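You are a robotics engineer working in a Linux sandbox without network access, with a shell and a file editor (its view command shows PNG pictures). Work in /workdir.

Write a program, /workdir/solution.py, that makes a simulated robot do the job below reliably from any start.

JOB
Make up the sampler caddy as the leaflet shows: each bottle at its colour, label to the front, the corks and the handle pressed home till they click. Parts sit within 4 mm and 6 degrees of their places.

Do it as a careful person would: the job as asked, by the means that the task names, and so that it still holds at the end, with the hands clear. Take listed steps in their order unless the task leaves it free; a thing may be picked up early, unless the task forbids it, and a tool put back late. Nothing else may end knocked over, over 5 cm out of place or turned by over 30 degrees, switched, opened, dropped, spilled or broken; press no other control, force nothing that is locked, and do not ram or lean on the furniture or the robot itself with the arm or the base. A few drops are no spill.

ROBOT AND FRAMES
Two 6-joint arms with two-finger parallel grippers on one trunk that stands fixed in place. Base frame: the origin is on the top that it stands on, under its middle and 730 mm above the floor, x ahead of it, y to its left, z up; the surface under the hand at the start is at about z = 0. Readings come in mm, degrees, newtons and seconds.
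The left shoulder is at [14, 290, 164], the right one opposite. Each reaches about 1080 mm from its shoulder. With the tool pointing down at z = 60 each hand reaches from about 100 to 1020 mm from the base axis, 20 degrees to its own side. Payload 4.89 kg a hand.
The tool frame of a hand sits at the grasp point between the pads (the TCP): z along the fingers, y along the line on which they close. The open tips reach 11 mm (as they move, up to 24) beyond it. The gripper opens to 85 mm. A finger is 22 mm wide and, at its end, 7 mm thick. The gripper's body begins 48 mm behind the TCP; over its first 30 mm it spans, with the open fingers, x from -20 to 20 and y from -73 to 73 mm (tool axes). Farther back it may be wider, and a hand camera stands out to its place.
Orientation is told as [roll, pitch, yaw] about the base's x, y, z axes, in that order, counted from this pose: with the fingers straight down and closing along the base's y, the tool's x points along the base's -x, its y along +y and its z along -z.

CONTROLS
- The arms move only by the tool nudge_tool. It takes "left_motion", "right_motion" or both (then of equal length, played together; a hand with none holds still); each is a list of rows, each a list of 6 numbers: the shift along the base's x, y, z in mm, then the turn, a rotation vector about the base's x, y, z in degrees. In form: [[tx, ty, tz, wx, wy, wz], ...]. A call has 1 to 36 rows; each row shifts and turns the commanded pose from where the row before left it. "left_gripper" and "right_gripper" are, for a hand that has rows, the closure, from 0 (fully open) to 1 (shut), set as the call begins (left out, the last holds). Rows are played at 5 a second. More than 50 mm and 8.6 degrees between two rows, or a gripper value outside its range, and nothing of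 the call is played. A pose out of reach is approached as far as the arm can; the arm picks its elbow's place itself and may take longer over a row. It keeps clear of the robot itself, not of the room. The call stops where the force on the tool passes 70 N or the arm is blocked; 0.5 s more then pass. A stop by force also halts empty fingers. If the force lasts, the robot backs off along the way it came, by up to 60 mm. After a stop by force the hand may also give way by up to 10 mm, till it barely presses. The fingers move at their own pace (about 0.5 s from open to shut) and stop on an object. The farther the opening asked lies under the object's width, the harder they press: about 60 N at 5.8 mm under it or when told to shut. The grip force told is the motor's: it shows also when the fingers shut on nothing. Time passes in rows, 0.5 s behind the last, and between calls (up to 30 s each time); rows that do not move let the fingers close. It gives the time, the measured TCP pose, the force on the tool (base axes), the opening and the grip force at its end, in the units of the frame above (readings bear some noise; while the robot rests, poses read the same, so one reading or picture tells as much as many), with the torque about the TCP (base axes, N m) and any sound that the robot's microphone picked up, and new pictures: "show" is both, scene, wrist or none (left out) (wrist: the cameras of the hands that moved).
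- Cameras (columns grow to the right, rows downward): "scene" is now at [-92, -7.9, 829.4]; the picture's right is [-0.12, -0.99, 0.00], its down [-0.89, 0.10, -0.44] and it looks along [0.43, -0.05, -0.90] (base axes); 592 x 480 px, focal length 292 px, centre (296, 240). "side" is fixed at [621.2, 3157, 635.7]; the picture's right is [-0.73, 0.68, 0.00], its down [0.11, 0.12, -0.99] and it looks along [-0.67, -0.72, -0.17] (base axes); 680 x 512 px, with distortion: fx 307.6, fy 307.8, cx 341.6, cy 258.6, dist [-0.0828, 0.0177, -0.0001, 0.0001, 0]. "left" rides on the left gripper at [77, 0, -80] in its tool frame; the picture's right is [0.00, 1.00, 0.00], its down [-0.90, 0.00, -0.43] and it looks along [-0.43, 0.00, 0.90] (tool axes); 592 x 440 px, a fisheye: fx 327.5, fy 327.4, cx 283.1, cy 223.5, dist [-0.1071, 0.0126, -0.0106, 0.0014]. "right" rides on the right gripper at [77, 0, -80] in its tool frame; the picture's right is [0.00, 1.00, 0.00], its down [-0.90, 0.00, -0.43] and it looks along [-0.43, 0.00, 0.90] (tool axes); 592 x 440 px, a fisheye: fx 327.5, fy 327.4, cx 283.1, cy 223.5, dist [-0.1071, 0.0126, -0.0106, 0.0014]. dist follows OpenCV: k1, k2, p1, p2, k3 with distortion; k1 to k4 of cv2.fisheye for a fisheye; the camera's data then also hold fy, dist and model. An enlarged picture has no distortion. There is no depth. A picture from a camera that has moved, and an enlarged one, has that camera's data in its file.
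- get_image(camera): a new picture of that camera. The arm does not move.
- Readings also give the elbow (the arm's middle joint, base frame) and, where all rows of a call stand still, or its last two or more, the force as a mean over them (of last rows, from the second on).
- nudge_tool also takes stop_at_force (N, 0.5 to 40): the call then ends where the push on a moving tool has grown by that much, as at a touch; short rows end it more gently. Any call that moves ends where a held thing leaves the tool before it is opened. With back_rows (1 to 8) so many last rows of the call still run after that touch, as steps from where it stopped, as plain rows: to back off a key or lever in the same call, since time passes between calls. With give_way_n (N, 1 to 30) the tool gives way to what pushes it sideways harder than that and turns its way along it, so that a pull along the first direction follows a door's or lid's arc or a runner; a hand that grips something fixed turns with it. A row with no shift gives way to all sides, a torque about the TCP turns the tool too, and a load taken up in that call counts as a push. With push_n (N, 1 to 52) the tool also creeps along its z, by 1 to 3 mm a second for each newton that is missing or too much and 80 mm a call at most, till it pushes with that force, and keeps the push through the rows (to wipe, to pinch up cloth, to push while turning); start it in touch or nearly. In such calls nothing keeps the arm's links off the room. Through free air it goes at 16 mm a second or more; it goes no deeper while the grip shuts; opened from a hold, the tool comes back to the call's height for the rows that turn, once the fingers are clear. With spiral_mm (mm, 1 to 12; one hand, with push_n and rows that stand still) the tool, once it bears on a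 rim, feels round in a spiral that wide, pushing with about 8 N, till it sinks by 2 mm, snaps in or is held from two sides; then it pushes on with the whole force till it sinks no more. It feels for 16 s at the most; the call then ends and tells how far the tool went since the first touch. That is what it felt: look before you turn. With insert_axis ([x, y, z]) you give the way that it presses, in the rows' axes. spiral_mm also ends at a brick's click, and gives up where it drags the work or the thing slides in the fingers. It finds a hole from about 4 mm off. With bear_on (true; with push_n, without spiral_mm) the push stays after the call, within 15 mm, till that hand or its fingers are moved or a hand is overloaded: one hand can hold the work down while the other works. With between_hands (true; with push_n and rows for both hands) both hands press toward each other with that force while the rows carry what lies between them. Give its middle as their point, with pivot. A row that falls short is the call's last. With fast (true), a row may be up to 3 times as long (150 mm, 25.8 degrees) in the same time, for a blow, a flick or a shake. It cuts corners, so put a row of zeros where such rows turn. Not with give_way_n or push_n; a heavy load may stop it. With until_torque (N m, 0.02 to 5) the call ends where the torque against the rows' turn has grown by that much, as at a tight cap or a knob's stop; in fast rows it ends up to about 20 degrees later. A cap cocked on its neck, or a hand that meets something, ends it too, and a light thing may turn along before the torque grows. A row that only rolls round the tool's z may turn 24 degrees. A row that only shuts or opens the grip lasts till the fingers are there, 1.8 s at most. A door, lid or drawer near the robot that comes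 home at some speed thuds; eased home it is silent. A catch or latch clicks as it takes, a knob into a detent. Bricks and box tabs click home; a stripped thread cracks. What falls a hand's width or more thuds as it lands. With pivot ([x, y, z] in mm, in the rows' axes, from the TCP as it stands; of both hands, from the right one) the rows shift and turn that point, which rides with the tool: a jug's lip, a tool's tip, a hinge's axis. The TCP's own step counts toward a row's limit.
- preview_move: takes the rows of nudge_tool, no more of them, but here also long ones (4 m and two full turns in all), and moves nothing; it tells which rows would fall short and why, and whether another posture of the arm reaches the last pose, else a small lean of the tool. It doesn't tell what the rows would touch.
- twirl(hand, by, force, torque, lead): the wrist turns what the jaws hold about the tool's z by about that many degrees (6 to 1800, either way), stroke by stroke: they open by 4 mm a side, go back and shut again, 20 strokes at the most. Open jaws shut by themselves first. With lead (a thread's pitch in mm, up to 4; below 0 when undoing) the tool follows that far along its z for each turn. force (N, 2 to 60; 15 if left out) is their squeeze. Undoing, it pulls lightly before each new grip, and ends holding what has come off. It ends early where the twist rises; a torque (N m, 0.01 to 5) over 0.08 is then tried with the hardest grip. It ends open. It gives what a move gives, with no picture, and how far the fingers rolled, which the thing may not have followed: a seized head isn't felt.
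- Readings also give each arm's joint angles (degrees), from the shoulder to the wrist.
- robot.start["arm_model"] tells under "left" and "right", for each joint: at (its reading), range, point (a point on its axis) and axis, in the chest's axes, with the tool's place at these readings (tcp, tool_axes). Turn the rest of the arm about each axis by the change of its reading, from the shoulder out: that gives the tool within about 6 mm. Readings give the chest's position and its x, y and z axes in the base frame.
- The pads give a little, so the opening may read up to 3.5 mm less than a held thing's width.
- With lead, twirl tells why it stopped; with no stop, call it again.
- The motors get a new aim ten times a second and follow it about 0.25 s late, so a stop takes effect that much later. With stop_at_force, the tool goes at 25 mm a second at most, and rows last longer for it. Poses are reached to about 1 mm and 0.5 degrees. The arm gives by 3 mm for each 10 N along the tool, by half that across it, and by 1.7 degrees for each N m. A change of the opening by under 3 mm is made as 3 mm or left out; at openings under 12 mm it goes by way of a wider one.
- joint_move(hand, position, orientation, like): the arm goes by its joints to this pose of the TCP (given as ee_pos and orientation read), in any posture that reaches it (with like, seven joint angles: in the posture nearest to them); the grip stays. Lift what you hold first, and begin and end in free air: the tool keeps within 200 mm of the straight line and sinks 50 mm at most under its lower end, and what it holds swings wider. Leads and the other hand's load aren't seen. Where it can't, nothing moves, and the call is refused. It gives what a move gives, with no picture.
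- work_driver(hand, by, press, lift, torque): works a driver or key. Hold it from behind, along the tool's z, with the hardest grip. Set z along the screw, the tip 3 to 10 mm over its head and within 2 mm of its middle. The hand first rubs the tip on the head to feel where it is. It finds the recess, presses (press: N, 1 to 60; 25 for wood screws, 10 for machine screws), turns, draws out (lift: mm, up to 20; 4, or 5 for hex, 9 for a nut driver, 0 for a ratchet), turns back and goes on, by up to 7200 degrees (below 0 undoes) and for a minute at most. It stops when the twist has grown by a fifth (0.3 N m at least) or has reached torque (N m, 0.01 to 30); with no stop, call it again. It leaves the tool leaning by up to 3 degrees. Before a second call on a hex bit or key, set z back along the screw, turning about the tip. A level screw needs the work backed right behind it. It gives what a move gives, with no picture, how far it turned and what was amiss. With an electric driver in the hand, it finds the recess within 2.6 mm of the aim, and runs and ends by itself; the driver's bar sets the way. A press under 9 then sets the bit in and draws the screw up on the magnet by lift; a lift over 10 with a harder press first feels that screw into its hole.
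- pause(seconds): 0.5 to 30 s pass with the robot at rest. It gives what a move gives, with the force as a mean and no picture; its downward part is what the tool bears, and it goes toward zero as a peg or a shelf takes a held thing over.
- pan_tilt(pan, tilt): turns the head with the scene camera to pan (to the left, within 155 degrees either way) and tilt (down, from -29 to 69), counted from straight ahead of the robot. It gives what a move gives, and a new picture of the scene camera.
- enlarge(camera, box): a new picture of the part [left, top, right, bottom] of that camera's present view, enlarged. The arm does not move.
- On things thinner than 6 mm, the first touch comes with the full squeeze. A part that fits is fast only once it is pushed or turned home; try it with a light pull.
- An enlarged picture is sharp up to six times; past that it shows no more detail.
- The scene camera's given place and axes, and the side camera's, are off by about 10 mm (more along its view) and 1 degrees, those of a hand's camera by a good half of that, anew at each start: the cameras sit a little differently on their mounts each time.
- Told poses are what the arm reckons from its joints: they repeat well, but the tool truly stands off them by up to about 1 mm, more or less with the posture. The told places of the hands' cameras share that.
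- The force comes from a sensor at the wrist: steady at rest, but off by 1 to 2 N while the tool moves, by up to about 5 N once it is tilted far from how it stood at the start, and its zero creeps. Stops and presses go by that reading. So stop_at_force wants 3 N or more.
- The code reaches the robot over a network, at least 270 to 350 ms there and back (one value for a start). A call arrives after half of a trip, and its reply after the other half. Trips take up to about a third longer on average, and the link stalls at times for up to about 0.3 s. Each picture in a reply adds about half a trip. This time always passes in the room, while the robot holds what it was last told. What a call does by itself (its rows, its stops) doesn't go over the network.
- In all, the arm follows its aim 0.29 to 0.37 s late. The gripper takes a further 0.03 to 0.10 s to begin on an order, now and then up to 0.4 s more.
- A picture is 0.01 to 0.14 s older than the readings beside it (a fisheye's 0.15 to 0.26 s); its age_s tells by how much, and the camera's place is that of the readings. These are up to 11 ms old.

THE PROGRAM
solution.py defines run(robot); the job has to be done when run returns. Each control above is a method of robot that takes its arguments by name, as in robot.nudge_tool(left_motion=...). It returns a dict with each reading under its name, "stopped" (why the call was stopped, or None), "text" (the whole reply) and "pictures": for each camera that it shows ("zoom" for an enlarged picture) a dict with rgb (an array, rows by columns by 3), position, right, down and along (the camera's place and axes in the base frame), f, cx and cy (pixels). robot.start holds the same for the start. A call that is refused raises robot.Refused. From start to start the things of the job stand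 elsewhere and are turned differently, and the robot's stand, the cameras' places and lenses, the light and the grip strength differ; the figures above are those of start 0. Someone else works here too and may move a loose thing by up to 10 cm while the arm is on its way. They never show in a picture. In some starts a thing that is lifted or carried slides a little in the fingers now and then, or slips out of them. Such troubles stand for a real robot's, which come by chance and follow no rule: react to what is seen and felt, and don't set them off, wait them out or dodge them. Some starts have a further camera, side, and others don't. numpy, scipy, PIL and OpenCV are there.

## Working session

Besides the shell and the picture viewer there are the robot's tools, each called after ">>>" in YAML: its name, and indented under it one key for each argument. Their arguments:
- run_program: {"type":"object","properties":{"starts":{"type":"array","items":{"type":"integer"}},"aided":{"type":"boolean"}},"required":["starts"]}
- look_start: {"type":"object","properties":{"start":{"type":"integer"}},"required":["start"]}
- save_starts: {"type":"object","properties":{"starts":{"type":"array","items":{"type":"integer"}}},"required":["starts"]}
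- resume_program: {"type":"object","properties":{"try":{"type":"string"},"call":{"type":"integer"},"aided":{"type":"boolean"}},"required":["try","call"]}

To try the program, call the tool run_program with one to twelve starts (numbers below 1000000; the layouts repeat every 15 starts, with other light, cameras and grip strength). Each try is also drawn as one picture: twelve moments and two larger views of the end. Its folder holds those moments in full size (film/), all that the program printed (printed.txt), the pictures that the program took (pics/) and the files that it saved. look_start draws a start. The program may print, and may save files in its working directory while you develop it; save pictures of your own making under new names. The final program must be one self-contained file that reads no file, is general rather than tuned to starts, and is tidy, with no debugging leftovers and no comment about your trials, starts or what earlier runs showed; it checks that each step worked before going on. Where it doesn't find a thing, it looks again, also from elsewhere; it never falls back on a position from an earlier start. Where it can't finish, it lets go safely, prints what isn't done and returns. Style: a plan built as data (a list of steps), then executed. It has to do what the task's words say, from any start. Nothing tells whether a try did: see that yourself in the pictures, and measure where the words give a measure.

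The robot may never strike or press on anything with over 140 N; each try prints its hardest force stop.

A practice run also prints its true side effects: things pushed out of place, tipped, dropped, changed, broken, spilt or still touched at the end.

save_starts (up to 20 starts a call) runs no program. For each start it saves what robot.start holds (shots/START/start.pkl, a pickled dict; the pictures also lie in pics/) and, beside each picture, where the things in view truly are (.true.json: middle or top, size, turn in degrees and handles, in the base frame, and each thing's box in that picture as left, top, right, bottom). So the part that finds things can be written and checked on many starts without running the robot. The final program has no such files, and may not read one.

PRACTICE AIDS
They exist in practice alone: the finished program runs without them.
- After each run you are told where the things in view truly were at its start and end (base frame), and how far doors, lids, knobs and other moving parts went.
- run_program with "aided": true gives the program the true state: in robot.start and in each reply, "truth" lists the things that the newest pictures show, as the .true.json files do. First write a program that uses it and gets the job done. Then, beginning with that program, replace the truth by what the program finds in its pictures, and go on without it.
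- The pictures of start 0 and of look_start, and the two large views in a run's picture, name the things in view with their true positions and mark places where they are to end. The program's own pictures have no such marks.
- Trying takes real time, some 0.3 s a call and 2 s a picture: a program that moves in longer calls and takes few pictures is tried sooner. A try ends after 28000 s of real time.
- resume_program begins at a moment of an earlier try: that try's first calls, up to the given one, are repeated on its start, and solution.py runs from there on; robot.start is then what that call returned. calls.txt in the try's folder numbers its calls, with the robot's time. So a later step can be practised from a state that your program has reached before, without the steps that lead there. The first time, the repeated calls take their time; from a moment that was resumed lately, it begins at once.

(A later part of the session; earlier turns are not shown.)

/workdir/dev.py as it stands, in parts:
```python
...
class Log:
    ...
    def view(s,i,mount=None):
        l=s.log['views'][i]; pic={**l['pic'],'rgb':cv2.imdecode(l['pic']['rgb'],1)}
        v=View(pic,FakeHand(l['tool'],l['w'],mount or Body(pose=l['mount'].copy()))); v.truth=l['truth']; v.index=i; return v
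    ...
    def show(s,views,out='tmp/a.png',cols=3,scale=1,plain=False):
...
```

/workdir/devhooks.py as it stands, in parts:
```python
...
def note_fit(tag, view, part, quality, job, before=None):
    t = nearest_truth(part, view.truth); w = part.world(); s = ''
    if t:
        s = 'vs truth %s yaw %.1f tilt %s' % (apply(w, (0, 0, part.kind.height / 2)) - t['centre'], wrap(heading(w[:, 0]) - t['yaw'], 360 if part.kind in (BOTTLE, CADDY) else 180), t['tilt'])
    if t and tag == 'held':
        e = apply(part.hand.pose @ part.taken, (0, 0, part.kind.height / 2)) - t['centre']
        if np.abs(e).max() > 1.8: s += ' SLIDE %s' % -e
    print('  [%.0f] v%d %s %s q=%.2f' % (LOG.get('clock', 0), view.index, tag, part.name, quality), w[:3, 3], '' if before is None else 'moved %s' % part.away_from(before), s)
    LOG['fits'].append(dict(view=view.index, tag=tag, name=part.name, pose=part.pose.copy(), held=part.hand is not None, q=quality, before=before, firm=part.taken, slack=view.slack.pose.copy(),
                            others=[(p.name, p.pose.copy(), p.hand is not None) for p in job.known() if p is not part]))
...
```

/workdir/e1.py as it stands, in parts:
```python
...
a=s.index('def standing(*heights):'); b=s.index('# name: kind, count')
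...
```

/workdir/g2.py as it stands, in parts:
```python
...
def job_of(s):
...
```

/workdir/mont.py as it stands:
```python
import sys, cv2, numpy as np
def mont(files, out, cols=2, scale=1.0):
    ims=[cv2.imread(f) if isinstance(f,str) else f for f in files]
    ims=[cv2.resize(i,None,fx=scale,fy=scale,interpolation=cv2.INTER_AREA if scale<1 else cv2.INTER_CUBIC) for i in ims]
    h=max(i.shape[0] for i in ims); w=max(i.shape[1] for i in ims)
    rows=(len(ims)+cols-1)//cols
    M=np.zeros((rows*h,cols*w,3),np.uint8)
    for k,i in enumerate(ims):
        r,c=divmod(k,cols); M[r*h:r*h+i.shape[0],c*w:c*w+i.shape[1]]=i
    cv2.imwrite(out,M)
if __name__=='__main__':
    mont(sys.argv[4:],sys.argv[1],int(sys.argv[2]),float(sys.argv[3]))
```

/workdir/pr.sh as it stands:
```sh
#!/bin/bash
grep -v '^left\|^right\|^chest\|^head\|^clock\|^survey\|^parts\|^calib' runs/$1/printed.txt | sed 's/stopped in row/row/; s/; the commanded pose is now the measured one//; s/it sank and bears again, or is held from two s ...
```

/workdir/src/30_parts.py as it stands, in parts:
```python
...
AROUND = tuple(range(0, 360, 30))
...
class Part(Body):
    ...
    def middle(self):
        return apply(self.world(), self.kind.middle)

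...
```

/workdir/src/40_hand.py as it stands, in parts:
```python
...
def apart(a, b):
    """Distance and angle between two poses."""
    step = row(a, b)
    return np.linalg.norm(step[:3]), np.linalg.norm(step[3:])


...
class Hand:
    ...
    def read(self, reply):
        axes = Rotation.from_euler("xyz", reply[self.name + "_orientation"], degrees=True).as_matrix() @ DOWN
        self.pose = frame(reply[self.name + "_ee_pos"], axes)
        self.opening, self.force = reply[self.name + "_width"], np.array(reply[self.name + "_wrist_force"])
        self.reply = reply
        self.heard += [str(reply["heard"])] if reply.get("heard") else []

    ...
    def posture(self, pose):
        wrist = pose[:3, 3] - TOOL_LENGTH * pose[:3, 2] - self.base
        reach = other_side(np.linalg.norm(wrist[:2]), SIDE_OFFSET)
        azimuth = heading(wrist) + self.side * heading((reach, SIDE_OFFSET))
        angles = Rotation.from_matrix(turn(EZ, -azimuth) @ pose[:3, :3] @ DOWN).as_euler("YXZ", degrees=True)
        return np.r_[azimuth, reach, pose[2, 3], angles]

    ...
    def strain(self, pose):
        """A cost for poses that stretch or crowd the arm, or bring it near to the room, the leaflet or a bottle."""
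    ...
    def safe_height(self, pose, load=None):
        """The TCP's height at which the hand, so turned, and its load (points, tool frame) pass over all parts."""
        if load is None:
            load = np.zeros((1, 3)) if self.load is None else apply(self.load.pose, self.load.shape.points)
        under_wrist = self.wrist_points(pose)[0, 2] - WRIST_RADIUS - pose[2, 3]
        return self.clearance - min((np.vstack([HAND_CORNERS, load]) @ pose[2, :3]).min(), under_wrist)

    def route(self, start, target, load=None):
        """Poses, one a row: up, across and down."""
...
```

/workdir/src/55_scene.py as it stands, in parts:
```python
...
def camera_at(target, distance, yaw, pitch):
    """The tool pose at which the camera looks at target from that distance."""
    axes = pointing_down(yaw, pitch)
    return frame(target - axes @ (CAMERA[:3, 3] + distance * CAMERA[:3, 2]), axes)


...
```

```bash
cd /workdir && cat > g5.py <<'EOF'
# offline: are there over-long rows on the routes to look poses?
from g2 import *
def worst(h,a,b):
    r=h.route(a,b); steps=np.array([apart(p,q) for p,q in zip([a]+r,r)]); return steps.max(0), r
L=Log('018_start72'); c=L.log['calls'][-1]
j=job_of(12); h=j.hands[0]; c=dict(c); h.read(c); h.aim=h.pose
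print(h.posture(h.pose))
part=[p for p in j.parts if p.name=='melon bottle'][0]
n=0;bad=0
for extra, yaw, pitch in itertools.product((0, 70, 140), AROUND, (-20, -5, 10, 25, 40)):
    pose = camera_at(part.middle(), 240 + extra, yaw, pitch)
    if pose[2, 3] >= h.safe_height(pose) and h.strain(pose) < 8:
        w,r=worst(h,h.aim,pose); n+=1
        if w[0]>50 or w[1]>8.6:
            bad+=1; print(extra,yaw,pitch,w,h.posture(pose))
            if bad==1:
                for p,q in zip([h.aim]+r,r): print('    ',h.posture(q).round(1),np.round(apart(p,q),1))
print(n,bad)
EOF
python3 g5.py
```

```text
[ -4.83 386.72 519.6    0.4   -0.2    0.03]
70 30 -20 [38.78 11.91] [ 29.54   1.   244.1  -20.     0.16   0.43]
     [ -4.8 375.  512.3  -0.2  -0.2   0. ] [11.6  0.6]
     [ -4.8 347.7 495.4  -1.7  -0.2   0.1] [27.1  1.4]
     [ -4.8 308.8 471.2  -3.7  -0.1   0.1] [38.7  2.1]
     [ -4.8 269.8 447.   -5.8  -0.1   0.2] [38.7  2.1]
     [ -4.8 230.9 422.8  -7.8  -0.1   0.2] [38.7  2.1]
     [ -4.7 191.9 398.7  -9.9  -0.    0.2] [38.7  2.1]
     [ -4.7 153.  374.5 -12.    0.    0.3] [38.7  2.1]
     [ -4.6 114.1 350.3 -14.    0.1   0.3] [38.7  2.1]
     [ -4.5  75.1 326.1 -16.1   0.1   0.4] [38.7  2.1]
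     [ -4.   35.6 301.6 -18.2   0.1   0.4] [38.8  2.2]
     [ -2.3  12.3 287.1 -19.4   0.1   0.4] [20.6  2.1]
     [ -1.5   9.6 285.4 -19.5   0.1   0.4] [2.2 0.8]
     [ -0.1   6.8 283.7 -19.7   0.2   0.4] [2.9 1.4]
     [  3.1   4.1 282.  -19.8   0.2   0.4] [7.6 3.3]
     [ 10.4   2.1 280.8 -19.9   0.2   0.4] [18.8  7.3]
     [ 22.3   1.2 280.2 -20.    0.2   0.4] [32.1 11.9]
     [ 29.5   1.  280.  -20.    0.2   0.4] [19.8  7.3]
     [ 29.5   1.  280.  -20.    0.2   0.4] [0. 0.]
     [ 29.5   1.  265.6 -20.    0.2   0.4] [14.4  0. ]
     [ 29.5   1.  249.5 -20.    0.2   0.4] [16.2  0. ]
     [ 29.5   1.  244.1 -20.    0.2   0.4] [5.4 0. ]
70 210 25 [65.99 18.41] [ 63.15   1.   280.44 -21.33 -13.36 149.38]
140 30 -5 [49.58 19.44] [ 65.3    1.   330.07  -4.08  -2.89 -35.2 ]
140 210 25 [66.15 18.44] [ 63.36   1.   350.44 -21.28 -13.44 149.17]
111 4
```

```bash
cd /workdir && grep -v '     fits\|PREVIEW\|   spot' runs/018_start84/full.txt | sed 's/stopped in row/row/; s/; the commanded pose is now the measured one//; s/it sank and bears again, or is held from two sides/SANK/; s/  */ /g; s/vs truth/vt/' > tmp/84.txt; wc -l tmp/84.txt; head -75 tmp/84.txt | cut -c1-170
```

```text
240 tmp/84.txt
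 NEW PLACE sampler caddy [343.0, -5.0, 56.0] -179.0 tilt 0
mount [ 2.61 2.5 -12.97 0.44 0.65 0.99] [0.24 0.14 0.1 0.12]
find caddy: the caddy does not look the same from all sides
mount [ -1.04 5.25 -11.77 -0.02 0.25 0.27] [0.89 0.9 0.89 0.82]
 room [301.65 36.39] 16.702614908295573 48.52719646240893
 odds caddy [0.02 0.4 ]
 [154] v22 rest caddy q=0.93 [343.55 -4.51 -0.03] moved [ 0.46 0.04 0. -0. 0.02 0.03] vt [ 0.61 0.48 -0.03] yaw -179.4 tilt 0
 side 180 0.86 0.43
 [154] v22 front caddy q=0.00 [343.55 -4.51 -0.03] vt [ 0.61 0.48 -0.03] yaw 0.6 tilt 0
 hues [ 83.81 57.13 149.83 239.99] {-23.55: 'melon bottle', -70.65: 'lemon bottle', 23.55: 'pistachio bottle', 70.65: 'aniseed bottle'}
choose divider 0.37 left 5.0 lean 0 0 [390.64 -3.21 7.92]
 [163] v23 rest divider q=1.00 [ 309.49 -327.2 7.69] moved [-0.46 0.74 0.01 0. -0. 0.35] vt [ 0.49 0.8 -0.31] yaw 0.4 tilt 0
 grasp error [ 0.4 -0.04 -0.54 0.1 0. -0.34] 4.7 43.0 [ 0.1 0.1 -0.1]
 [172] left at [ 309.1 -327.2 218.2] off [ 81.62 323.56 22.21 0.12 0.11 83.48] f [-0.3 0.3 -0.6] w 0.0 row 9 (left hand): the held thing left the tool {}
fit the divider at -47 mm: the left hand did not get through: row 9 (left hand): the held thing left the tool
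 [232] v31 inspect divider q=0.88 [ 300.93 -268.32 6.82] vt [-0.03 -0.26 -1.18] yaw 0.9 tilt 0
choose divider 0.39 left 5.0 lean 0 0 [390.64 -3.21 7.92]
 [242] v32 rest divider q=1.00 [ 301.16 -267.93 6.83] moved [-0.35 0.28 0.01 -0. 0. -0.23] vt [ 0.19 0.13 -1.17] yaw 0.6 tilt 0
 grasp error [ 0.33 0.04 0.22 -0.01 0.02 -0.14] 4.7 43.0 [0.8 0. 0.2]
 [254] v33 held divider q=0.70 [390.64 -3.08 171.65] moved [-0.11 -0.21 -0.11 -0.03 0.17 -0.5 ] vt [-0.22 0.78 -1.35] yaw 0.1 tilt 0
 [254] v33 track caddy q=0.89 [342.6 -4.75 -0.02] moved [ 0.96 0.22 0.01 -0. -0. 0.09] vt [-0.35 0.23 -0.02] yaw 0.7 tilt 0
 [263] v34 held divider q=0.97 [389.81 -3.8 59.99] moved [-0.07 0.04 -0.24 0.11 -0.15 0.02] vt [-0.05 0.39 -1.01] yaw 0.6 tilt 0
 [263] v34 track caddy q=1.00 [343.09 -4.93 0.05] moved [-0.48 0.19 0.07 -0. 0. -0.05] vt [0.14 0.05 0.05] yaw 0.6 tilt 0
 depth -0.7 [0.4 0.2 0.3]
 [274] v35 track caddy q=0.86 [344.46 -4.71 0.07] moved [-1.38 -0.18 0.02 -0. 0. -0.04] vt [-0.49 0.27 0.07] yaw 0.6 tilt 0
 tint 1.00
choose divider 0.25 left 5.0 lean 0 0 [344.47 -4.71 8.07]
 [286] v36 rest divider q=1.00 [ 317.82 -386.81 7.62] moved [-0.65 1.41 0.01 0. -0. 0.49] vt [-0.18 0.19 -0.38] yaw 0.5 tilt 0
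 grasp error [-0.22 -0.43 -0.56 -0.2 0.1 0.3 ] 4.7 43.0 [0.4 0.3 0.3]
 [298] v37 held divider q=0.97 [344.26 -5.02 170.09] moved [-0.1 -0.19 1.42 -0.11 0.18 -0.54] vt [-0.64 0.04 -1.91] yaw 0.3 tilt 0
 [298] v37 track caddy q=0.92 [344.91 -3.89 0.04] moved [-0.47 -0.81 -0.03 -0. -0. 0.08] vt [-0.04 1.09 0.04] yaw 0.7 tilt 0
 [307] v38 held divider q=0.97 [344.97 -3.99 60.5 ] moved [ 0.43 -0.01 -1.41 0.18 -0.21 0.1 ] vt [ 0.16 0.18 -0.5 ] yaw 0.7 tilt 0
 [307] v38 track caddy q=1.00 [344.88 -4.09 0.08] moved [ 0.04 0.22 0.04 -0.01 0. -0.03] vt [-0.08 0.87 0.08] yaw 0.6 tilt 0
 depth -0.1 [0.3 0.6 0.1]
 [318] v39 track caddy q=0.88 [345.12 -3.85 0.08] moved [-0.24 -0.24 -0. -0. 0.01 0.07] vt [0.16 1.11 0.08] yaw 0.7 tilt 0
 tint 0.99
choose divider 1.17 left 5.0 lean 0 0 [298.05 -5.24 8.11]
fit the divider at 47 mm: the divider has something in the way
 [393] v47 inspect divider q=0.42 [ 336.22 -290.68 34.2 ] vt [21.31 41.36 25.71] yaw -89.4 tilt 3
 [412] v50 inspect divider q=0.35 [ 337.37 -257.82 28.83] vt [ 24.09 100.93 -6.27] yaw 89.3 tilt 3
 [431] v53 inspect divider q=0.48 [ 405.99 -254.6 17.9 ] vt [99.82 60.48 5.48] yaw -89.4 tilt 3
 [521] v63 inspect divider q=0.49 [ 340.29 -289.13 47.27] vt [ 1.75 36.72 13.31] yaw 86.5 tilt 3
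 [542] v66 inspect divider q=0.31 [187.07 529.88 -1.5 ] vt [-158.08 528.08 -10.31] yaw -78.5 tilt 0
 [562] v69 inspect divider q=0.30 [152.23 517.2 31.68] vt [-187.49 519.52 23.07] yaw -78.6 tilt 0
fit the divider at 47 mm: the divider cannot be found
 [623] v77 inspect divider q=0.45 [ 323.45 -284.62 85.34] vt [41.69 49.4 53.56] yaw -30.8 tilt 3
 [647] v80 inspect divider q=0.36 [ 339.13 -300.53 30.95] vt [24.61 57.84 -2.14] yaw -89.4 tilt 3
 [666] v83 inspect divider q=0.42 [ 351.1 -229.45 102.89] vt [45.25 71.97 68.57] yaw 28.2 tilt 3
 [761] v93 inspect divider q=0.23 [259.07 524.68 58.31] vt [-58.97 532.15 31.7 ] yaw -78.4 tilt 0
 [784] v96 inspect divider q=0.37 [239.3 534.42 20.26] vt [-77.37 544.87 -13.73] yaw -78.3 tilt 0
 [807] v99 inspect divider q=0.35 [239.85 533.53 19.23] vt [-77.52 541.28 -9.41] yaw -79.4 tilt 0
fit the divider at 47 mm: the divider cannot be found
 [870] v107 inspect divider q=0.53 [ 341.75 -254.16 89.88] vt [35.95 47.15 53.25] yaw -89.5 tilt 3
 [896] v110 inspect divider q=0.51 [ 371.63 -317.32 111.29] vt [57.43 40.96 79.11] yaw 16.7 tilt 3
 [916] v113 inspect divider q=0.43 [ 338.4 -255.83 78.76] vt [32.23 45.45 43. ] yaw -89.5 tilt 3
 [1004] v123 inspect divider q=0.65 [ 344.19 -323.53 40.49] vt [5.61 1.66 4.48] yaw 1.4 tilt 3
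 [1025] v126 inspect divider q=0.28 [114. 510.26 25.75] vt [-202.66 521.39 -10.9 ] yaw -78.7 tilt 0
 [1046] v129 inspect divider q=0.31 [150.57 505.68 19.23] vt [-165.88 514.65 -14.62] yaw -78.3 tilt 0
choose divider 16.08 left 5.0 lean 33 55 [160. -80. 0.]
 [1079] v130 rest divider q=0.99 [ 344.04 -323.76 40.49] moved [-0.07 0.18 -0. -0. 0. -0.26] vt [5.44 1.57 4.48] yaw 1.2 tilt 3
 grasp error [-1.08 -0.6 -0.29 -0.19 0.32 0.03] 5.2 42.7 [ 0.9 -2.8 -0.6]
fit the divider at 47 mm: the divider has to be set down and taken afresh
 set down divider [160. 40. 0.] [np.float64(1.7), np.float64(1.7), np.float64(1.7)]
 [1102] v131 held divider q=0.88 [161.57 50.01 46.24] moved [ 5.11 -0.01 -2.15 -0.46 12.02 -1.19] vt [-0.1 -0.94 4.61] yaw 0.3 tilt 88 SLIDE [0.21 4.86 5.2 ]
 down at [ 1.19 -0.13 5.43 0.15 -0.09 0.16] [-0.6 0.3 2.6]
 NEW PLACE caddy divider [160.0, 35.0, 24.0] 180.0 tilt 90
 [1171] v139 inspect divider q=0.89 [159.99 64.88 24.28] vt [0.23 0.88 0.3 ] yaw 0.5 tilt 90
choose divider 5.55 left 5.0 lean 65 25 [298.05 -5.24 8.11]
 [1186] v140 rest divider q=0.80 [159.8 64.42 24.29] moved [0.09 0.46 0. 0. 0. 0.2 ] vt [0.14 0.42 0.31] yaw 0.7 tilt 90
 grasp error [ 0.05 -0.49 0.7 0.23 -0.04 -0.09] 4.7 42.9 [-1.5 0. 2.5]
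 [1195] left at [161. 1.8 189. ] off [136.62 8.77 46.15 -89.51 -1.52 0.92] f [-1.1 0.8 2.6] w 0.0 row 9 (left hand): the held thing left the tool {}
fit the divider at 47 mm: the left hand did not get through: row 9 (left hand): the held thing left the tool
 NEW PLACE caddy divider [161.0, 43.0, 24.0] -180.0 tilt 90
 [1254] v148 inspect divider q=0.90 [160.48 72.44 23.74] vt [ 0.01 0.45 -0.25] yaw 1.0 tilt 90
choose divider 5.54 left 5.0 lean 65 25 [298.05 -5.24 8.11]
```

```bash
cd /workdir && awk '/choose handle/{f=1} f' tmp/84.txt | cut -c1-190 | head -60
```

```text
choose handle 0.32 left 19.8 lean 0 0 [345.54 0.28 99.21]
 [1790] v196 rest handle q=0.85 [ 472.54 -304.81 7.48] moved [-1.9 1.64 0. 0. -0. -0.07] vt [-0.46 0.13 -1.27] yaw 0.5 tilt 0
 grasp error [ 0.14 -0.53 0.92 -0.2 -0.03 -0.47] 19.5 45.6 [-0.3 -0.1 2.2]
 [1803] v198 roll handle q=0.00 [385.85 1.22 172.5 ] moved [ 0.1 -0.28 -0.03 0.31 0.13 -0.41] vt [-0.17 -0.41 -1.25] yaw 0.4 tilt 0
 [1803] v197 held handle q=0.73 [387.25 -0.19 173.9 ] moved [ 0.12 -0.09 -1.39 1.32 -0.68 -0.71] vt [ 0.43 -0.94 0.13] yaw 0.7 tilt 0
 [1803] v197 track caddy q=1.00 [344.86 -1.19 -0.07] moved [ 0.73 1.5 0.02 -0. -0. 0.27] vt [-1.12 -1.23 -0.07] yaw 0.5 tilt 0
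 [1810] v200 roll handle q=0.00 [344.59 -0.17 131.97] moved [-0.05 0.03 0. -0.36 -0.05 0.2 ] vt [ 0.37 -0.68 0.21] yaw 1.0 tilt 1
 [1810] v199 held handle q=0.50 [344.75 -0.46 131.95] moved [-0.09 -0.06 0.01 -0.23 -0.11 0.04] vt [ 0.47 -0.86 0.2 ] yaw 1.2 tilt 1
 depth 8.5 [ 0.2 -0.1 -0.7]
 [1816] v202 roll handle q=0.00 [344.96 -0.15 107.76] moved [-0.08 0.07 0.01 -0.54 -0.07 0.14] vt [ 0.1 -0.02 -0. ] yaw 0.5 tilt 1
 [1816] v201 held handle q=0.50 [344.92 -0.17 107.68] moved [ 0.09 0.13 0.09 -0.49 -0.14 -0.14] vt [-0.01 0.01 -0.08] yaw 0.8 tilt 1
 [1821] v204 roll handle q=0.00 [383.91 0.72 171.97] moved [ 0.03 0.06 -0.01 -0.09 0.04 0.17] vt [-0.13 -0.19 0.22] yaw 1.0 tilt 0
 [1821] v203 held handle q=0.63 [384.27 -0.19 171.86] moved [ 0.06 -0.16 0.11 0.34 -0.18 0.13] vt [ 0.02 -0.71 0.11] yaw 1.1 tilt 0
 [1821] v203 track caddy q=0.98 [344.5 -1.3 -0.06] moved [ 0.36 0.08 0.01 0. -0. -0.02] vt [-1.47 -1.33 -0.06] yaw 0.5 tilt 0
 [1828] v206 roll handle q=0.00 [344.08 -0.96 131.69] moved [ 0.05 0.1 -0.03 -0.41 0.08 0.1 ] vt [ 0.4 -0.28 -0.06] yaw 0.5 tilt 0
 [1828] v205 held handle q=0.59 [344.01 -1.31 131.59] moved [ 0.05 0.03 0.07 -0.23 0.14 -0.02] vt [ 0.37 -0.48 -0.16] yaw 0.6 tilt 0
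 depth 8.3 [-0.2 -0.5 -0.3]
 [1834] v208 roll handle q=0.00 [344.79 -0.63 107.6 ] moved [-0.13 0.09 -0.01 -0.28 -0.11 0.08] vt [-0.04 -0.06 -0.16] yaw 0.5 tilt 0
 [1834] v207 held handle q=0.51 [344.8 -1.04 107.57] moved [-0.12 -0.01 0.02 -0.09 -0.11 -0.01] vt [-0.04 -0.3 -0.19] yaw 0.6 tilt 0
 [1840] v210 roll handle q=0.00 [384.19 0.33 171.57] moved [-0.09 0.07 -0.01 -0.17 -0.07 0.13] vt [ 0. 0.45 -0.18] yaw 0.5 tilt 0
 [1840] v209 held handle q=0.74 [384.13 -0.27 171.49] moved [ 0.04 -0.02 0.08 0.14 -0.09 0.01] vt [-0.09 0.12 -0.27] yaw 0.6 tilt 0
 [1840] v209 track caddy q=1.00 [344.68 -1.08 -0.05] moved [-0.2 -0.21 0.01 0. -0. -0.04] vt [-1.29 -1.11 -0.05] yaw 0.4 tilt 0
 [1846] v212 roll handle q=0.00 [344.67 -1.42 131.49] moved [-0.06 0.11 0.01 -0.33 -0.07 0.09] vt [-0.6 -0.32 -0.28] yaw 0.5 tilt 0
 [1846] v211 held handle q=0.49 [344.82 -1.42 131.47] moved [-0.2 0.21 0.04 -0.26 -0.08 -0.14] vt [-0.46 -0.26 -0.3 ] yaw 0.7 tilt 0
 depth 8.5 [-1. -0.4 -1. ]
 [1853] v214 roll handle q=0.00 [346.93 -19.51 109.81] moved [-0.29 0.21 0.08 11.21 -0.28 0.35] vt [ 0.91 -8.09 0.86] yaw 0.6 tilt 1
 [1853] v213 held handle q=0.16 [346.31 -21.12 112.99] moved [-3.7 9.75 3.9 7.74 -0.1 0.22] vt [ 0.8 -8.55 2.25] yaw 0.5 tilt 0
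 [1859] v216 roll handle q=0.00 [-503916.71 2083615.83 82238.65] moved [1540876.53 7022298.63 1195571.69 -0. -0. -0. ] vt [-504169.12 2084125.9 82078.16] yaw -0.5 tilt 11
```

```bash
cd /workdir && for d in runs/01[3-8]_*; do f=$d/full.txt; [ -f $f ] || f=$d/printed.txt; s=$(awk '/choose handle/{f=1} f' $f | grep -o 'depth [-0-9.]*\|SPIRAL [-0-9.]*\|depth after [-0-9.]*\|push [0-9]* [-0-9.]*\|touch [-0-9.]*' | tr '\n' ';'); [ -n "$s" ] && echo "$d $s"; done
```

```text
runs/013_start30 depth 0.2;touch 0.2;push 22 -0.7;push 38 -1.5;
runs/016_start16 depth 0.2;touch 0.1;push 22 -1.5;
runs/016_start18 depth 1.0;touch 0.1;push 22 -1.4;
runs/016_start23 depth -0.9;touch 0.3;push 22 -1.1;
runs/016_start29 depth 0.3;touch 0.5;push 22 -0.2;push 38 -1.4;
runs/016_start57 depth -0.1;touch -0.3;push 22 -1.6;
runs/016_start58 depth 0.2;touch 0.7;push 22 0.1;push 38 -0.8;
runs/016_start64 depth 7.9;depth 1.4;touch 0.3;push 22 -1.1;
runs/016_start66 depth -0.0;touch 0.5;push 22 0.0;push 38 -1.1;
runs/016_start67 depth 0.7;touch -0.4;push 22 -0.9;push 38 -2.1;
runs/017_start48 depth 0.7;touch 0.3;push 22 -1.2;
runs/017_start53 depth 0.4;touch -0.5;push 22 -1.0;push 38 -2.0;
runs/017_start56 depth -0.5;touch 0.2;push 22 -1.0;
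runs/018_start70 depth 0.7;touch 0.3;push 22 -0.9;
runs/018_start71 depth 0.5;touch 0.5;push 22 -1.0;
runs/018_start74 depth 0.3;touch -0.4;push 22 -1.8;
runs/018_start75 depth 0.6;touch 0.6;push 22 -0.9;
runs/018_start76 depth 0.6;touch 0.3;push 22 -1.2;
runs/018_start77 depth 1.1;touch -0.1;push 22 -1.4;
runs/018_start78 depth 0.4;touch 0.2;push 22 -1.1;
runs/018_start80 depth -0.5;touch 0.3;push 22 -0.2;push 38 -1.1;
runs/018_start81 depth 9.8;depth 1.4;touch 0.1;push 22 -0.5;push 38 -1.5;
runs/018_start84 depth 8.5;depth 8.3;depth 8.5;
```

```bash
cd /workdir && grep -n '   spot divider' runs/018_start84/full.txt | head -24 | cut -c1-150; python3 -c "
from dev import *
L=Log('018_start84'); L.show([121,122,123,130,45,46],'tmp/a.png',3,0.75)
print([ (t['centre'],t['yaw'],t['tilt'],t.get('size')) for t in L.view(130).truth if 'divider' in t['name']])
print([ (t['centre'],t['yaw'],t['tilt'],t.get('size')) for t in L.view(4).truth if 'divider' in t['name']])
"
```

```text
17:   spot divider 0.225 [ 310.17 -326.64   36.69] [1.   7.69] vs truth [ 1.17  1.36 -0.31]
18:   spot divider 0.223 [ 319.12 -385.98   36.6 ] [1.  7.6] vs truth [ 1.12  1.02 -0.4 ]
19:   spot divider 0.150 [551.38 -89.7   37.03] [1.   8.03] vs truth [250.38 178.3    0.03]
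31:   spot divider 0.310 [ 310.17 -330.56   36.07] [1.   7.07] vs truth [ 0.17 -0.56 -0.93]
32:   spot divider 0.250 [ 300.38 -267.87   36.01] [1.   7.01] vs truth [-0.62  0.13 -0.99]
33:   spot divider 0.153 [ 300.38 -267.64   35.04] [1.   6.04] vs truth [-0.62  0.36 -1.96]
34:   spot divider 0.092 [ 310.15 -329.41   35.12] [1.   6.12] vs truth [ 0.15  0.59 -1.88]
35:   spot divider 0.067 [ 311.14 -293.93   14.69] [0.23 8.03] vs truth [ 10.14 -25.93 -22.31]
36:   spot divider 0.293 [ 300.69 -268.74   35.86] [1.   6.86] vs truth [-0.31 -0.74 -1.14]
64:   spot divider 0.094 [ 729.41 -155.94   37.  ] [1. 8.] vs truth [ 336.41 -152.94   -0.  ]
65:   spot divider 0.076 [ 553.01 -167.23   37.51] [1.   8.51] vs truth [ 160.01 -164.23    0.51]
66:   spot divider 0.124 [ 345.72 -295.5    51.98] [ 0.99 23.32] vs truth [35.72 34.5  14.98]
67:   spot divider 0.108 [ 338.71 -243.94   57.2 ] [ 0.04 56.03] vs truth [28.71 86.06 20.2 ]
68:   spot divider 0.099 [ 440.29 -264.76  147.16] [  0.02 146.57] vs truth [130.29  65.24 110.16]
69:   spot divider 0.131 [ 331.02 -287.97   63.11] [ 0.98 34.62] vs truth [21.02 42.03 26.11]
71:   spot divider 0.095 [ 334.07 -229.61   30.71] [ 0.04 29.64] vs truth [ 24.07 100.39  -6.29]
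73:   spot divider 0.135 [ 409.85 -269.55   42.43] [ 0.85 17.78] vs truth [99.85 60.45  5.43]
75:   spot divider 0.259 [ 311.19 -329.85   36.78] [1.   7.78] vs truth [ 1.19  0.15 -0.22]
76:   spot divider 0.122 [119.85 478.16  36.99] [1.   7.99] vs truth [-225.15  483.16   -0.01]
77:   spot divider 0.114 [ 299.39 -297.3    10.48] [0.17 5.45] vs truth [-10.61  32.7  -26.52]
78:   spot divider 0.109 [190.48 508.55  25.58] [0.63 7.4 ] vs truth [-154.52  513.55  -11.42]
79:   spot divider 0.102 [160.66 492.57  36.64] [ 0.77 14.3 ] vs truth [-184.34  497.57   -0.36]
80:   spot divider 0.150 [ 311.9  -293.56   49.86] [ 0.12 46.34] vs truth [ 1.9  36.44 12.86]
82:   spot divider 0.070 [187.14 523.44  26.59] [ 0.97 -1.59] vs truth [-157.86  528.44  -10.41]
[([393.0, -3.0, 37.0], 1.0, 0, [5.0, 48.0, 58.0]), ([310.0, -330.0, 37.0], -82.0, 3, [5.0, 48.0, 58.0]), ([345.0, -5.0, 37.0], 1.0, 0, [5.0, 48.0, 58.0])]
[([301.0, -268.0, 37.0], -82.0, 0, [5.0, 48.0, 58.0]), ([309.0, -328.0, 37.0], -82.0, 0, [5.0, 48.0, 58.0]), ([318.0, -387.0, 37.0], -82.0, 0, [5.0, 48.0, 58.0])]
```

View /workdir/tmp/a.png

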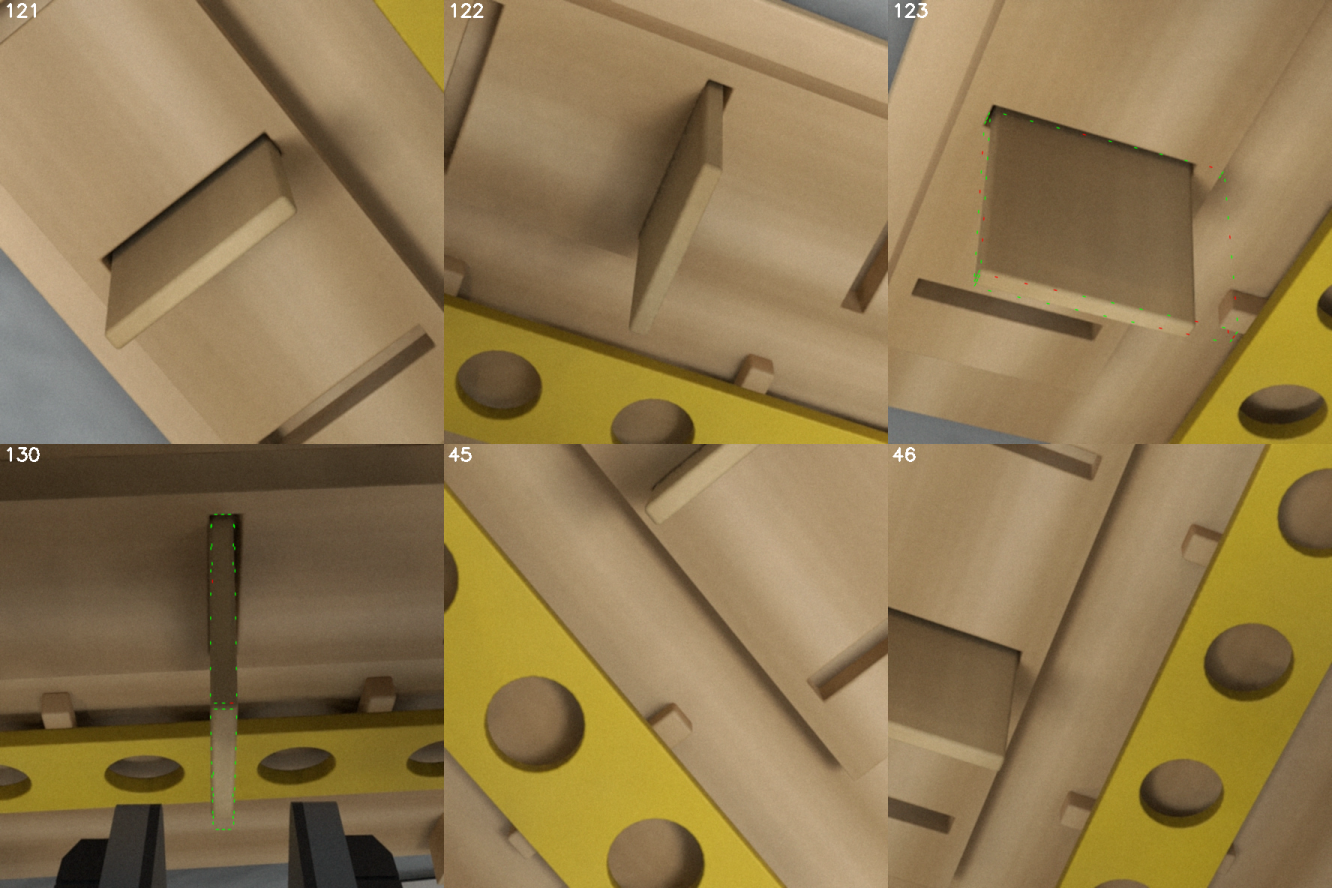

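```bash
cd /workdir && cat src/50_find.py src/52_hunt.py
```

```text
# ---------------------------------------------------------------- finding parts

CELL = 2.0
BARE_TABLE = ((-0.01, -0.04), (0.02, 0.06))


def chroma(logs):
    red, green, blue = np.moveaxis(logs, -1, 0)
    return np.stack([red - green, (red + green) / 2 - blue], -1)


def hue(shade):
    """Grows from red by way of yellow and green to blue."""
    return heading(shade) % 360


def shades_of(view):
    return chroma(np.log(cv2.GaussianBlur(view.rgb, (0, 0), 1).astype(np.float32) + 4))


def white_of(views):
    """A camera's colour cast: the commonest shade near grey, which is the table's."""
    shades, white = np.vstack([shades_of(view)[20:280:3, 60:530:3].reshape(-1, 2) for view in views]), np.zeros(2)
    for radius in (0.25, 0.2, 0.15, 0.1, 0.1, 0.1):
        distances = np.linalg.norm(shades - white, axis=1)
        white = np.median(shades[distances <= max(radius, distances.min())], axis=0)
    return white


def likeness(shades, tint):
    """From 0 to 1, how near white-balanced shades are to those between a tint's palest and deepest."""
    (pale, deep), shades = np.multiply(tint, (2, 1)), shades * (2, 1)
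    share = np.clip((shades - pale) @ (deep - pale) / np.square(deep - pale).sum(), 0, 1)
    nearest = pale + share[..., None] * (deep - pale)
    miss = np.linalg.norm(shades - nearest, axis=-1) / (0.035 + 0.065 * np.linalg.norm(nearest, axis=-1))
    return (1 / (1 + miss ** 4)).astype(np.float32)


def edge_field(image):
    """Complex numbers: their angle is twice that of the edge's normal, their size is its distinctness."""
    slope = cv2.Scharr(image, -1, 1, 0, scale=1 / 32) + 1j * cv2.Scharr(image, -1, 0, 1, scale=1 / 32)
    return np.square(slope).sum(2) / (np.square(np.abs(slope)).sum(2) + 0.04 ** 2)


def ridges(image):
    slopes = [cv2.Scharr(image, -1, *order, scale=100).astype(np.int16) for order in ((1, 0), (0, 1))]
    return cv2.Canny(*slopes, 25, 50, L2gradient=True) > 0


def uncovered(view):
    """A mask of the pixels that show the room rather than the gripper."""
    mask = view.lens.inside(np.dstack(np.meshgrid(*map(np.arange, view.lens.size))), 6).astype(np.float32)
    back = inverse(CAMERA @ view.mount.pose)
    for low, high in view.gripper.boxes:
        corners = view.lens.pixels(apply(back, lattice(*zip(low - 2, high + 2))))
        cv2.fillConvexPoly(mask, cv2.convexHull(np.clip(corners, -3000, 3000).astype(np.int32)), 0)
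    return mask


class TopView:
    """Whole pictures merged into maps of level planes; only what lies in such a plane is sharp in its map."""

    def __init__(self, views, low, high):
        self.views, self.low = views, np.array(low, float)
        xs, ys = (np.arange(a, b, 5 * CELL) + 2 * CELL for a, b in zip(low, high))
        self.grid = lattice(xs, ys, (0,)).reshape(len(xs), len(ys), 3)
        self.masks = [uncovered(view) for view in views]
        self.shades = np.array([shades_of(view) for view in views]) - white_of(views)

    def merge(self, height, images, convert):
        total, weights = 0, 0.03
        for view, mask, image in zip(self.views, self.masks, images):
            local = apply(inverse(view.camera()), self.grid + height * EZ)
            steep = ((view.camera()[2, 3] - height) / np.linalg.norm(local, axis=2)) ** 3
            maps = cv2.resize(np.dstack([view.lens.pixels(local), steep]), None, fx=5, fy=5)
            weight = view.sample(mask, maps[..., :2]) * maps[..., 2]
            total, weights = total + weight * convert(view.sample(image, maps[..., :2])), weights + weight
        return np.pad((total / weights)[1:-1, 1:-1], 1)

    def paint(self, height, tint):
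        return self.merge(height, likeness(self.shades, tint), lambda image: image)

    def edges(self, height):
        return self.merge(height, [view.log for view in self.views], edge_field)

    def bare_spots(self):
        bare = cv2.blur(self.paint(0, BARE_TABLE), (41, 41))[::20, ::20]
        return self.low + np.argwhere(bare > 0.8) * 20 * CELL

    def candidates(self, name, count):
        """The likeliest poses, well apart, of a part that stands as it was laid out, each with its score."""
        def gather(image, cells, offsets):
            steps = np.rint(offsets[:, :2] / CELL).astype(int)
            return image[tuple(np.clip(cells[:, k, None] + steps[:, k], 0, image.shape[k] - 1) for k in (0, 1))]

        kind, _, *tint = KIT[name]
        stance = frame(kind.laid_out * EZ + kind.cores[0] * (-1, -1, 0))
        shape, eye = kind.shape, kind.cores[0] + 5000 * EZ
        points, spans = shape.outline(eye), unit(shape.spans)
        level = ~shape.hides(eye, points) & (np.abs(spans[:, 2]) < 0.4) & ~shape.facing.any(1)
        level &= points[:, 2] >= kind.racked
        points, spans, cores = apply(stance, points[level]), spans[level], apply(stance, kind.cores)
        storeys = np.round(points[:, 2] / 8)
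        layers = [(self.edges(points[layer, 2].mean()), points[layer], spans[layer])
                  for layer in storeys == np.unique(storeys)[:, None] if layer.mean() > 0.08]
        paint = self.paint(cores[:, 2].mean(), tint)
        cells = np.argwhere(cv2.dilate(paint, np.ones((5, 5))) > 0.4)
        best, turns = np.zeros(len(cells)), np.zeros(len(cells))
        for yaw in np.arange(0, 180, np.degrees(3.5 / np.abs(points[:, :2]).max())):
            axes = turn(EZ, yaw).T
            colour = gather(paint, cells, cores @ axes).mean(1)
            good = np.flatnonzero(colour > 0.3)
            score = sum((gather(field, cells[good], at @ axes) @ np.conj(np.square(along @ axes @ (1, -1j, 0)))).real
                        for field, at, along in layers)
            score *= np.minimum(colour[good], 0.8) / sum(len(at) for _, at, _ in layers)
            turns[good[score > best[good]]] = yaw
            best[good] = np.maximum(best[good], score)
        middles, found = cells @ (CELL, CELL * 1j) + stance[:2, 3] @ (1, 1j) * np.exp(1j * np.radians(turns)), []
        while len(found) < count and best.max(initial=0) > 0.08:
            k = best.argmax()
            found.append((best[k], upright(*(self.low + cells[k] * CELL), 0, turns[k]) @ stance))
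            best[np.abs(middles - middles[k]) < 12] = 0
        return found


def tint_shown(view, part, others):
    """How well the picture has the part's colour where the part should be; 1 if all of that is hidden."""
    cores = apply(view.place(part), part.kind.cores)
    cores = cores[view.clear(cores, others, part)]
    if not len(cores):
        return 1.0
    shades = view.sample(shades_of(view), view.lens.pixels(cores)) - view.hand.white
    return float(likeness(shades, KIT[part.name][2:]).mean())


def print_detail(sight, part, side, others):
    """Pixels for each mm of this side's print; 0 if it is turned away or hidden."""
    place, points = sight.place(part) @ upright(0, 0, 0, side), np.vstack(part.kind.prints)
    ray = inverse(place)[:3, 3] - points.mean(0)
    if -unit(ray)[1] < 0.2 or not sight.clear(apply(place, points), others, part).all():
        return 0.0
    return -unit(ray)[1] * sight.lens.focal[0] / np.linalg.norm(ray)


def print_colours(view, part, side):
    patches = [apply(view.place(part) @ upright(0, 0, 0, side), patch) for patch in part.kind.prints]
    return np.array([view.sample(view.log, view.lens.pixels(patch)).mean(0) for patch in patches])


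def print_contrast(view, part, side):
    return float(np.linalg.norm(np.diff(print_colours(view, part, side), axis=0), axis=1).min())


def bottle_spin(view, bottle):
    """By how much a held bottle is turned about its axis from its pose, going by its shoulder's front edge."""
    strip = lattice(np.linspace(-14, 14, 29), np.arange(-20.5, -14, 0.12), (SHOULDER,)).reshape(29, -1, 3)
    strip = strip[view.clear(apply(view.place(bottle), strip[:, 27]))]
    if len(strip) < 15:
        return 0.0
    spins, sharpness = np.arange(-15, 15.1, 0.5), []
    for spin in spins:
        image = view.sample(view.log, view.lens.pixels(apply(view.place(bottle) @ upright(0, 0, 0, spin), strip)))
        sharpness.append(np.square(np.diff(image.mean(0), axis=0)).sum())
    spin = spins[np.argmax(sharpness)]
    return spin if abs(spin) > 1.2 and max(sharpness) > 2.6 * np.median(sharpness) else 0.0


class Hunt:
    """Finds a part that may lie anyhow: many random poses are scored against the pictures, and the best bred on."""

    def __init__(self, views, name):
        self.views, self.random = views, np.random.default_rng(0)
        self.kind, _, *tint = KIT[name]
        shape, middle = self.kind.shape, self.kind.middle
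        plain = np.flatnonzero(~shape.facing.any(1))
        some = plain[np.linspace(0, len(plain) - 1, 36).astype(int)]
        self.points = (shape.points + shape.corners * shape.radii[:, None] - middle)[some]
        self.spans, self.radii = unit(shape.spans[some]), (shape.radii * ~shape.corners.any(1))[some]
        self.cores, self.masks = self.kind.cores - middle, [uncovered(view) for view in views]
        self.paints = np.multiply([likeness(shades_of(view) - view.hand.white, tint) for view in views], self.masks)
        self.fields = np.multiply([edge_field(view.log) * ridges(view.log) for view in views], self.masks)

    @staticmethod
    def lookup(image, pixels):
        return image[np.clip(pixels.imag, 0, len(image) - 1).astype(int),
                     np.clip(pixels.real, 0, image.shape[1] - 1).astype(int)]

    @staticmethod
    def project(view, axes, middles, points):
        """Where these points of each pose lie in the picture, as complex numbers, and how many pixels a mm is."""
        back = inverse(view.camera())
        local = (points @ (back[:3, :3] @ axes).transpose(0, 2, 1) + apply(back, middles)[:, None]).astype(np.float32)
        return (view.lens.pixels(local) + 0.5) @ (1, 1j), view.lens.focal[0] / np.maximum(local[..., 2], 50)

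    def colour(self, axes, middles, points):
        """For each pose, how well these points show the part's colour, and in how many pictures they lie."""
        paint, count = 0, 0
        for view, image, mask in zip(self.views, self.paints, self.masks):
            pixels = self.project(view, axes, middles, points)[0]
            paint, count = paint + self.lookup(image, pixels).mean(1), count + self.lookup(mask, pixels).mean(1)
        return paint / np.maximum(count, 3), np.maximum(count, 3)

    def scores(self, axes, middles, blur=1.0, stride=1):
        """How well the pictures show the part's edges, to within blur (mm), and its colour."""
        total, chunks = np.zeros(len(axes)), np.array_split(np.arange(len(axes)), len(axes) // 2000 + 1)
        points, spans, radii = self.points[::stride], self.spans[::stride], self.radii[::stride]
        for view, field in zip(self.views, self.fields):
            sigma = max(1, blur * view.lens.focal[0] / view.camera()[2, 3])
            field = cv2.GaussianBlur(np.dstack([field.real, field.imag]), (0, 0), sigma) @ (1, 1j) * 2.5 * sigma
            field /= np.maximum(np.abs(field), 1)
            for some in chunks:
                pixels, scale = self.project(view, axes[some], middles[some], points)
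                along = self.project(view, axes[some], middles[some], points + spans)[0] - pixels
                normals = 1j * along / (np.abs(along) + 1e-6)
                total[some] += (self.lookup(field, pixels + normals * radii * scale) * normals.conj() ** 2).real.mean(1)
        colour, count = np.hstack([self.colour(axes[some], middles[some], self.cores) for some in chunks])
        sunk = np.maximum(0, -2 - middles[:, 2] - (axes[:, 2] @ self.points.T).min(1))
        return total / count * np.minimum(colour + 0.15, 0.8) - 0.02 * sunk

    def guesses(self, low, high, count):
        """Poses that are about square to the table or lean about a level edge, and have the colour in place."""
        random, n = self.random, 12 * count
        lean = np.where(random.random(n) < 0.5, random.normal(0, 3, n), random.uniform(-45, 45, n))
        turns = Rotation.from_euler("xz", np.c_[lean, random.uniform(0, 360, n)], degrees=True)
        axes = turns.as_matrix() @ Rotation.create_group("O").as_matrix()[random.integers(24, size=n)]
        ground = random.uniform(0, np.where(random.random(n) < 0.8, 25, 150))
        middles = np.c_[random.uniform(low, high, (n, 2)), ground - (axes[:, 2] @ self.points.T).min(1)]
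        best = np.argsort(-self.colour(axes, middles, self.cores[[0, -1]])[0].clip(0, 0.7) - 0.1 * random.random(n))
        return axes[best[:count]], middles[best[:count]]

    @staticmethod
    def distinct(axes, middles, scores, cell, count):
        """The best poses, no two of which have their middles in the same cell."""
        order = np.argsort(-scores)
        first = np.unique(np.floor(middles[order] / cell), axis=0, return_index=True)[1]
        best = order[np.sort(first)[:count]]
        return axes[best], middles[best]

    def candidates(self, low, high, count):
        """The likeliest poses within these bounds."""
        size, rounds = 2 + self.kind.lever / 20, 2 + int(np.prod(np.subtract(high, low)) / 22000)
        axes, middles = map(np.concatenate, zip(*[self.guesses(low, high, 15000) for _ in range(rounds)]))
        scores = self.scores(axes, middles, size, 2)
        for share, kept, brood in ((1, 2500, 16), (0.7, 800, 30), (0.45, 300, 60), (0.3, 100, 120), (0.18, 60, 150)):
            axes, middles = self.distinct(axes, middles, scores, 2 * size, kept)
            steps = self.random.normal(0, share * size, (len(axes), brood, 6)) * (np.arange(brood) > 0)[:, None]
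            steps, parents = steps.reshape(-1, 6), np.repeat(np.arange(len(axes)), brood)
            axes = Rotation.from_rotvec(steps[:, 3:] * 1.3 / self.kind.lever).as_matrix() @ axes[parents]
            middles = middles[parents] + steps[:, :3]
            scores = self.scores(axes, middles, max(share * size, 1))
            best = scores.reshape(-1, brood).argmax(1) + np.arange(0, len(scores), brood)
            axes, middles, scores = axes[best], middles[best], scores[best]
        return [frame(middle - turned @ self.kind.middle, turned)
                for turned, middle in zip(*self.distinct(axes, middles, scores, 3 * size, count))]
```

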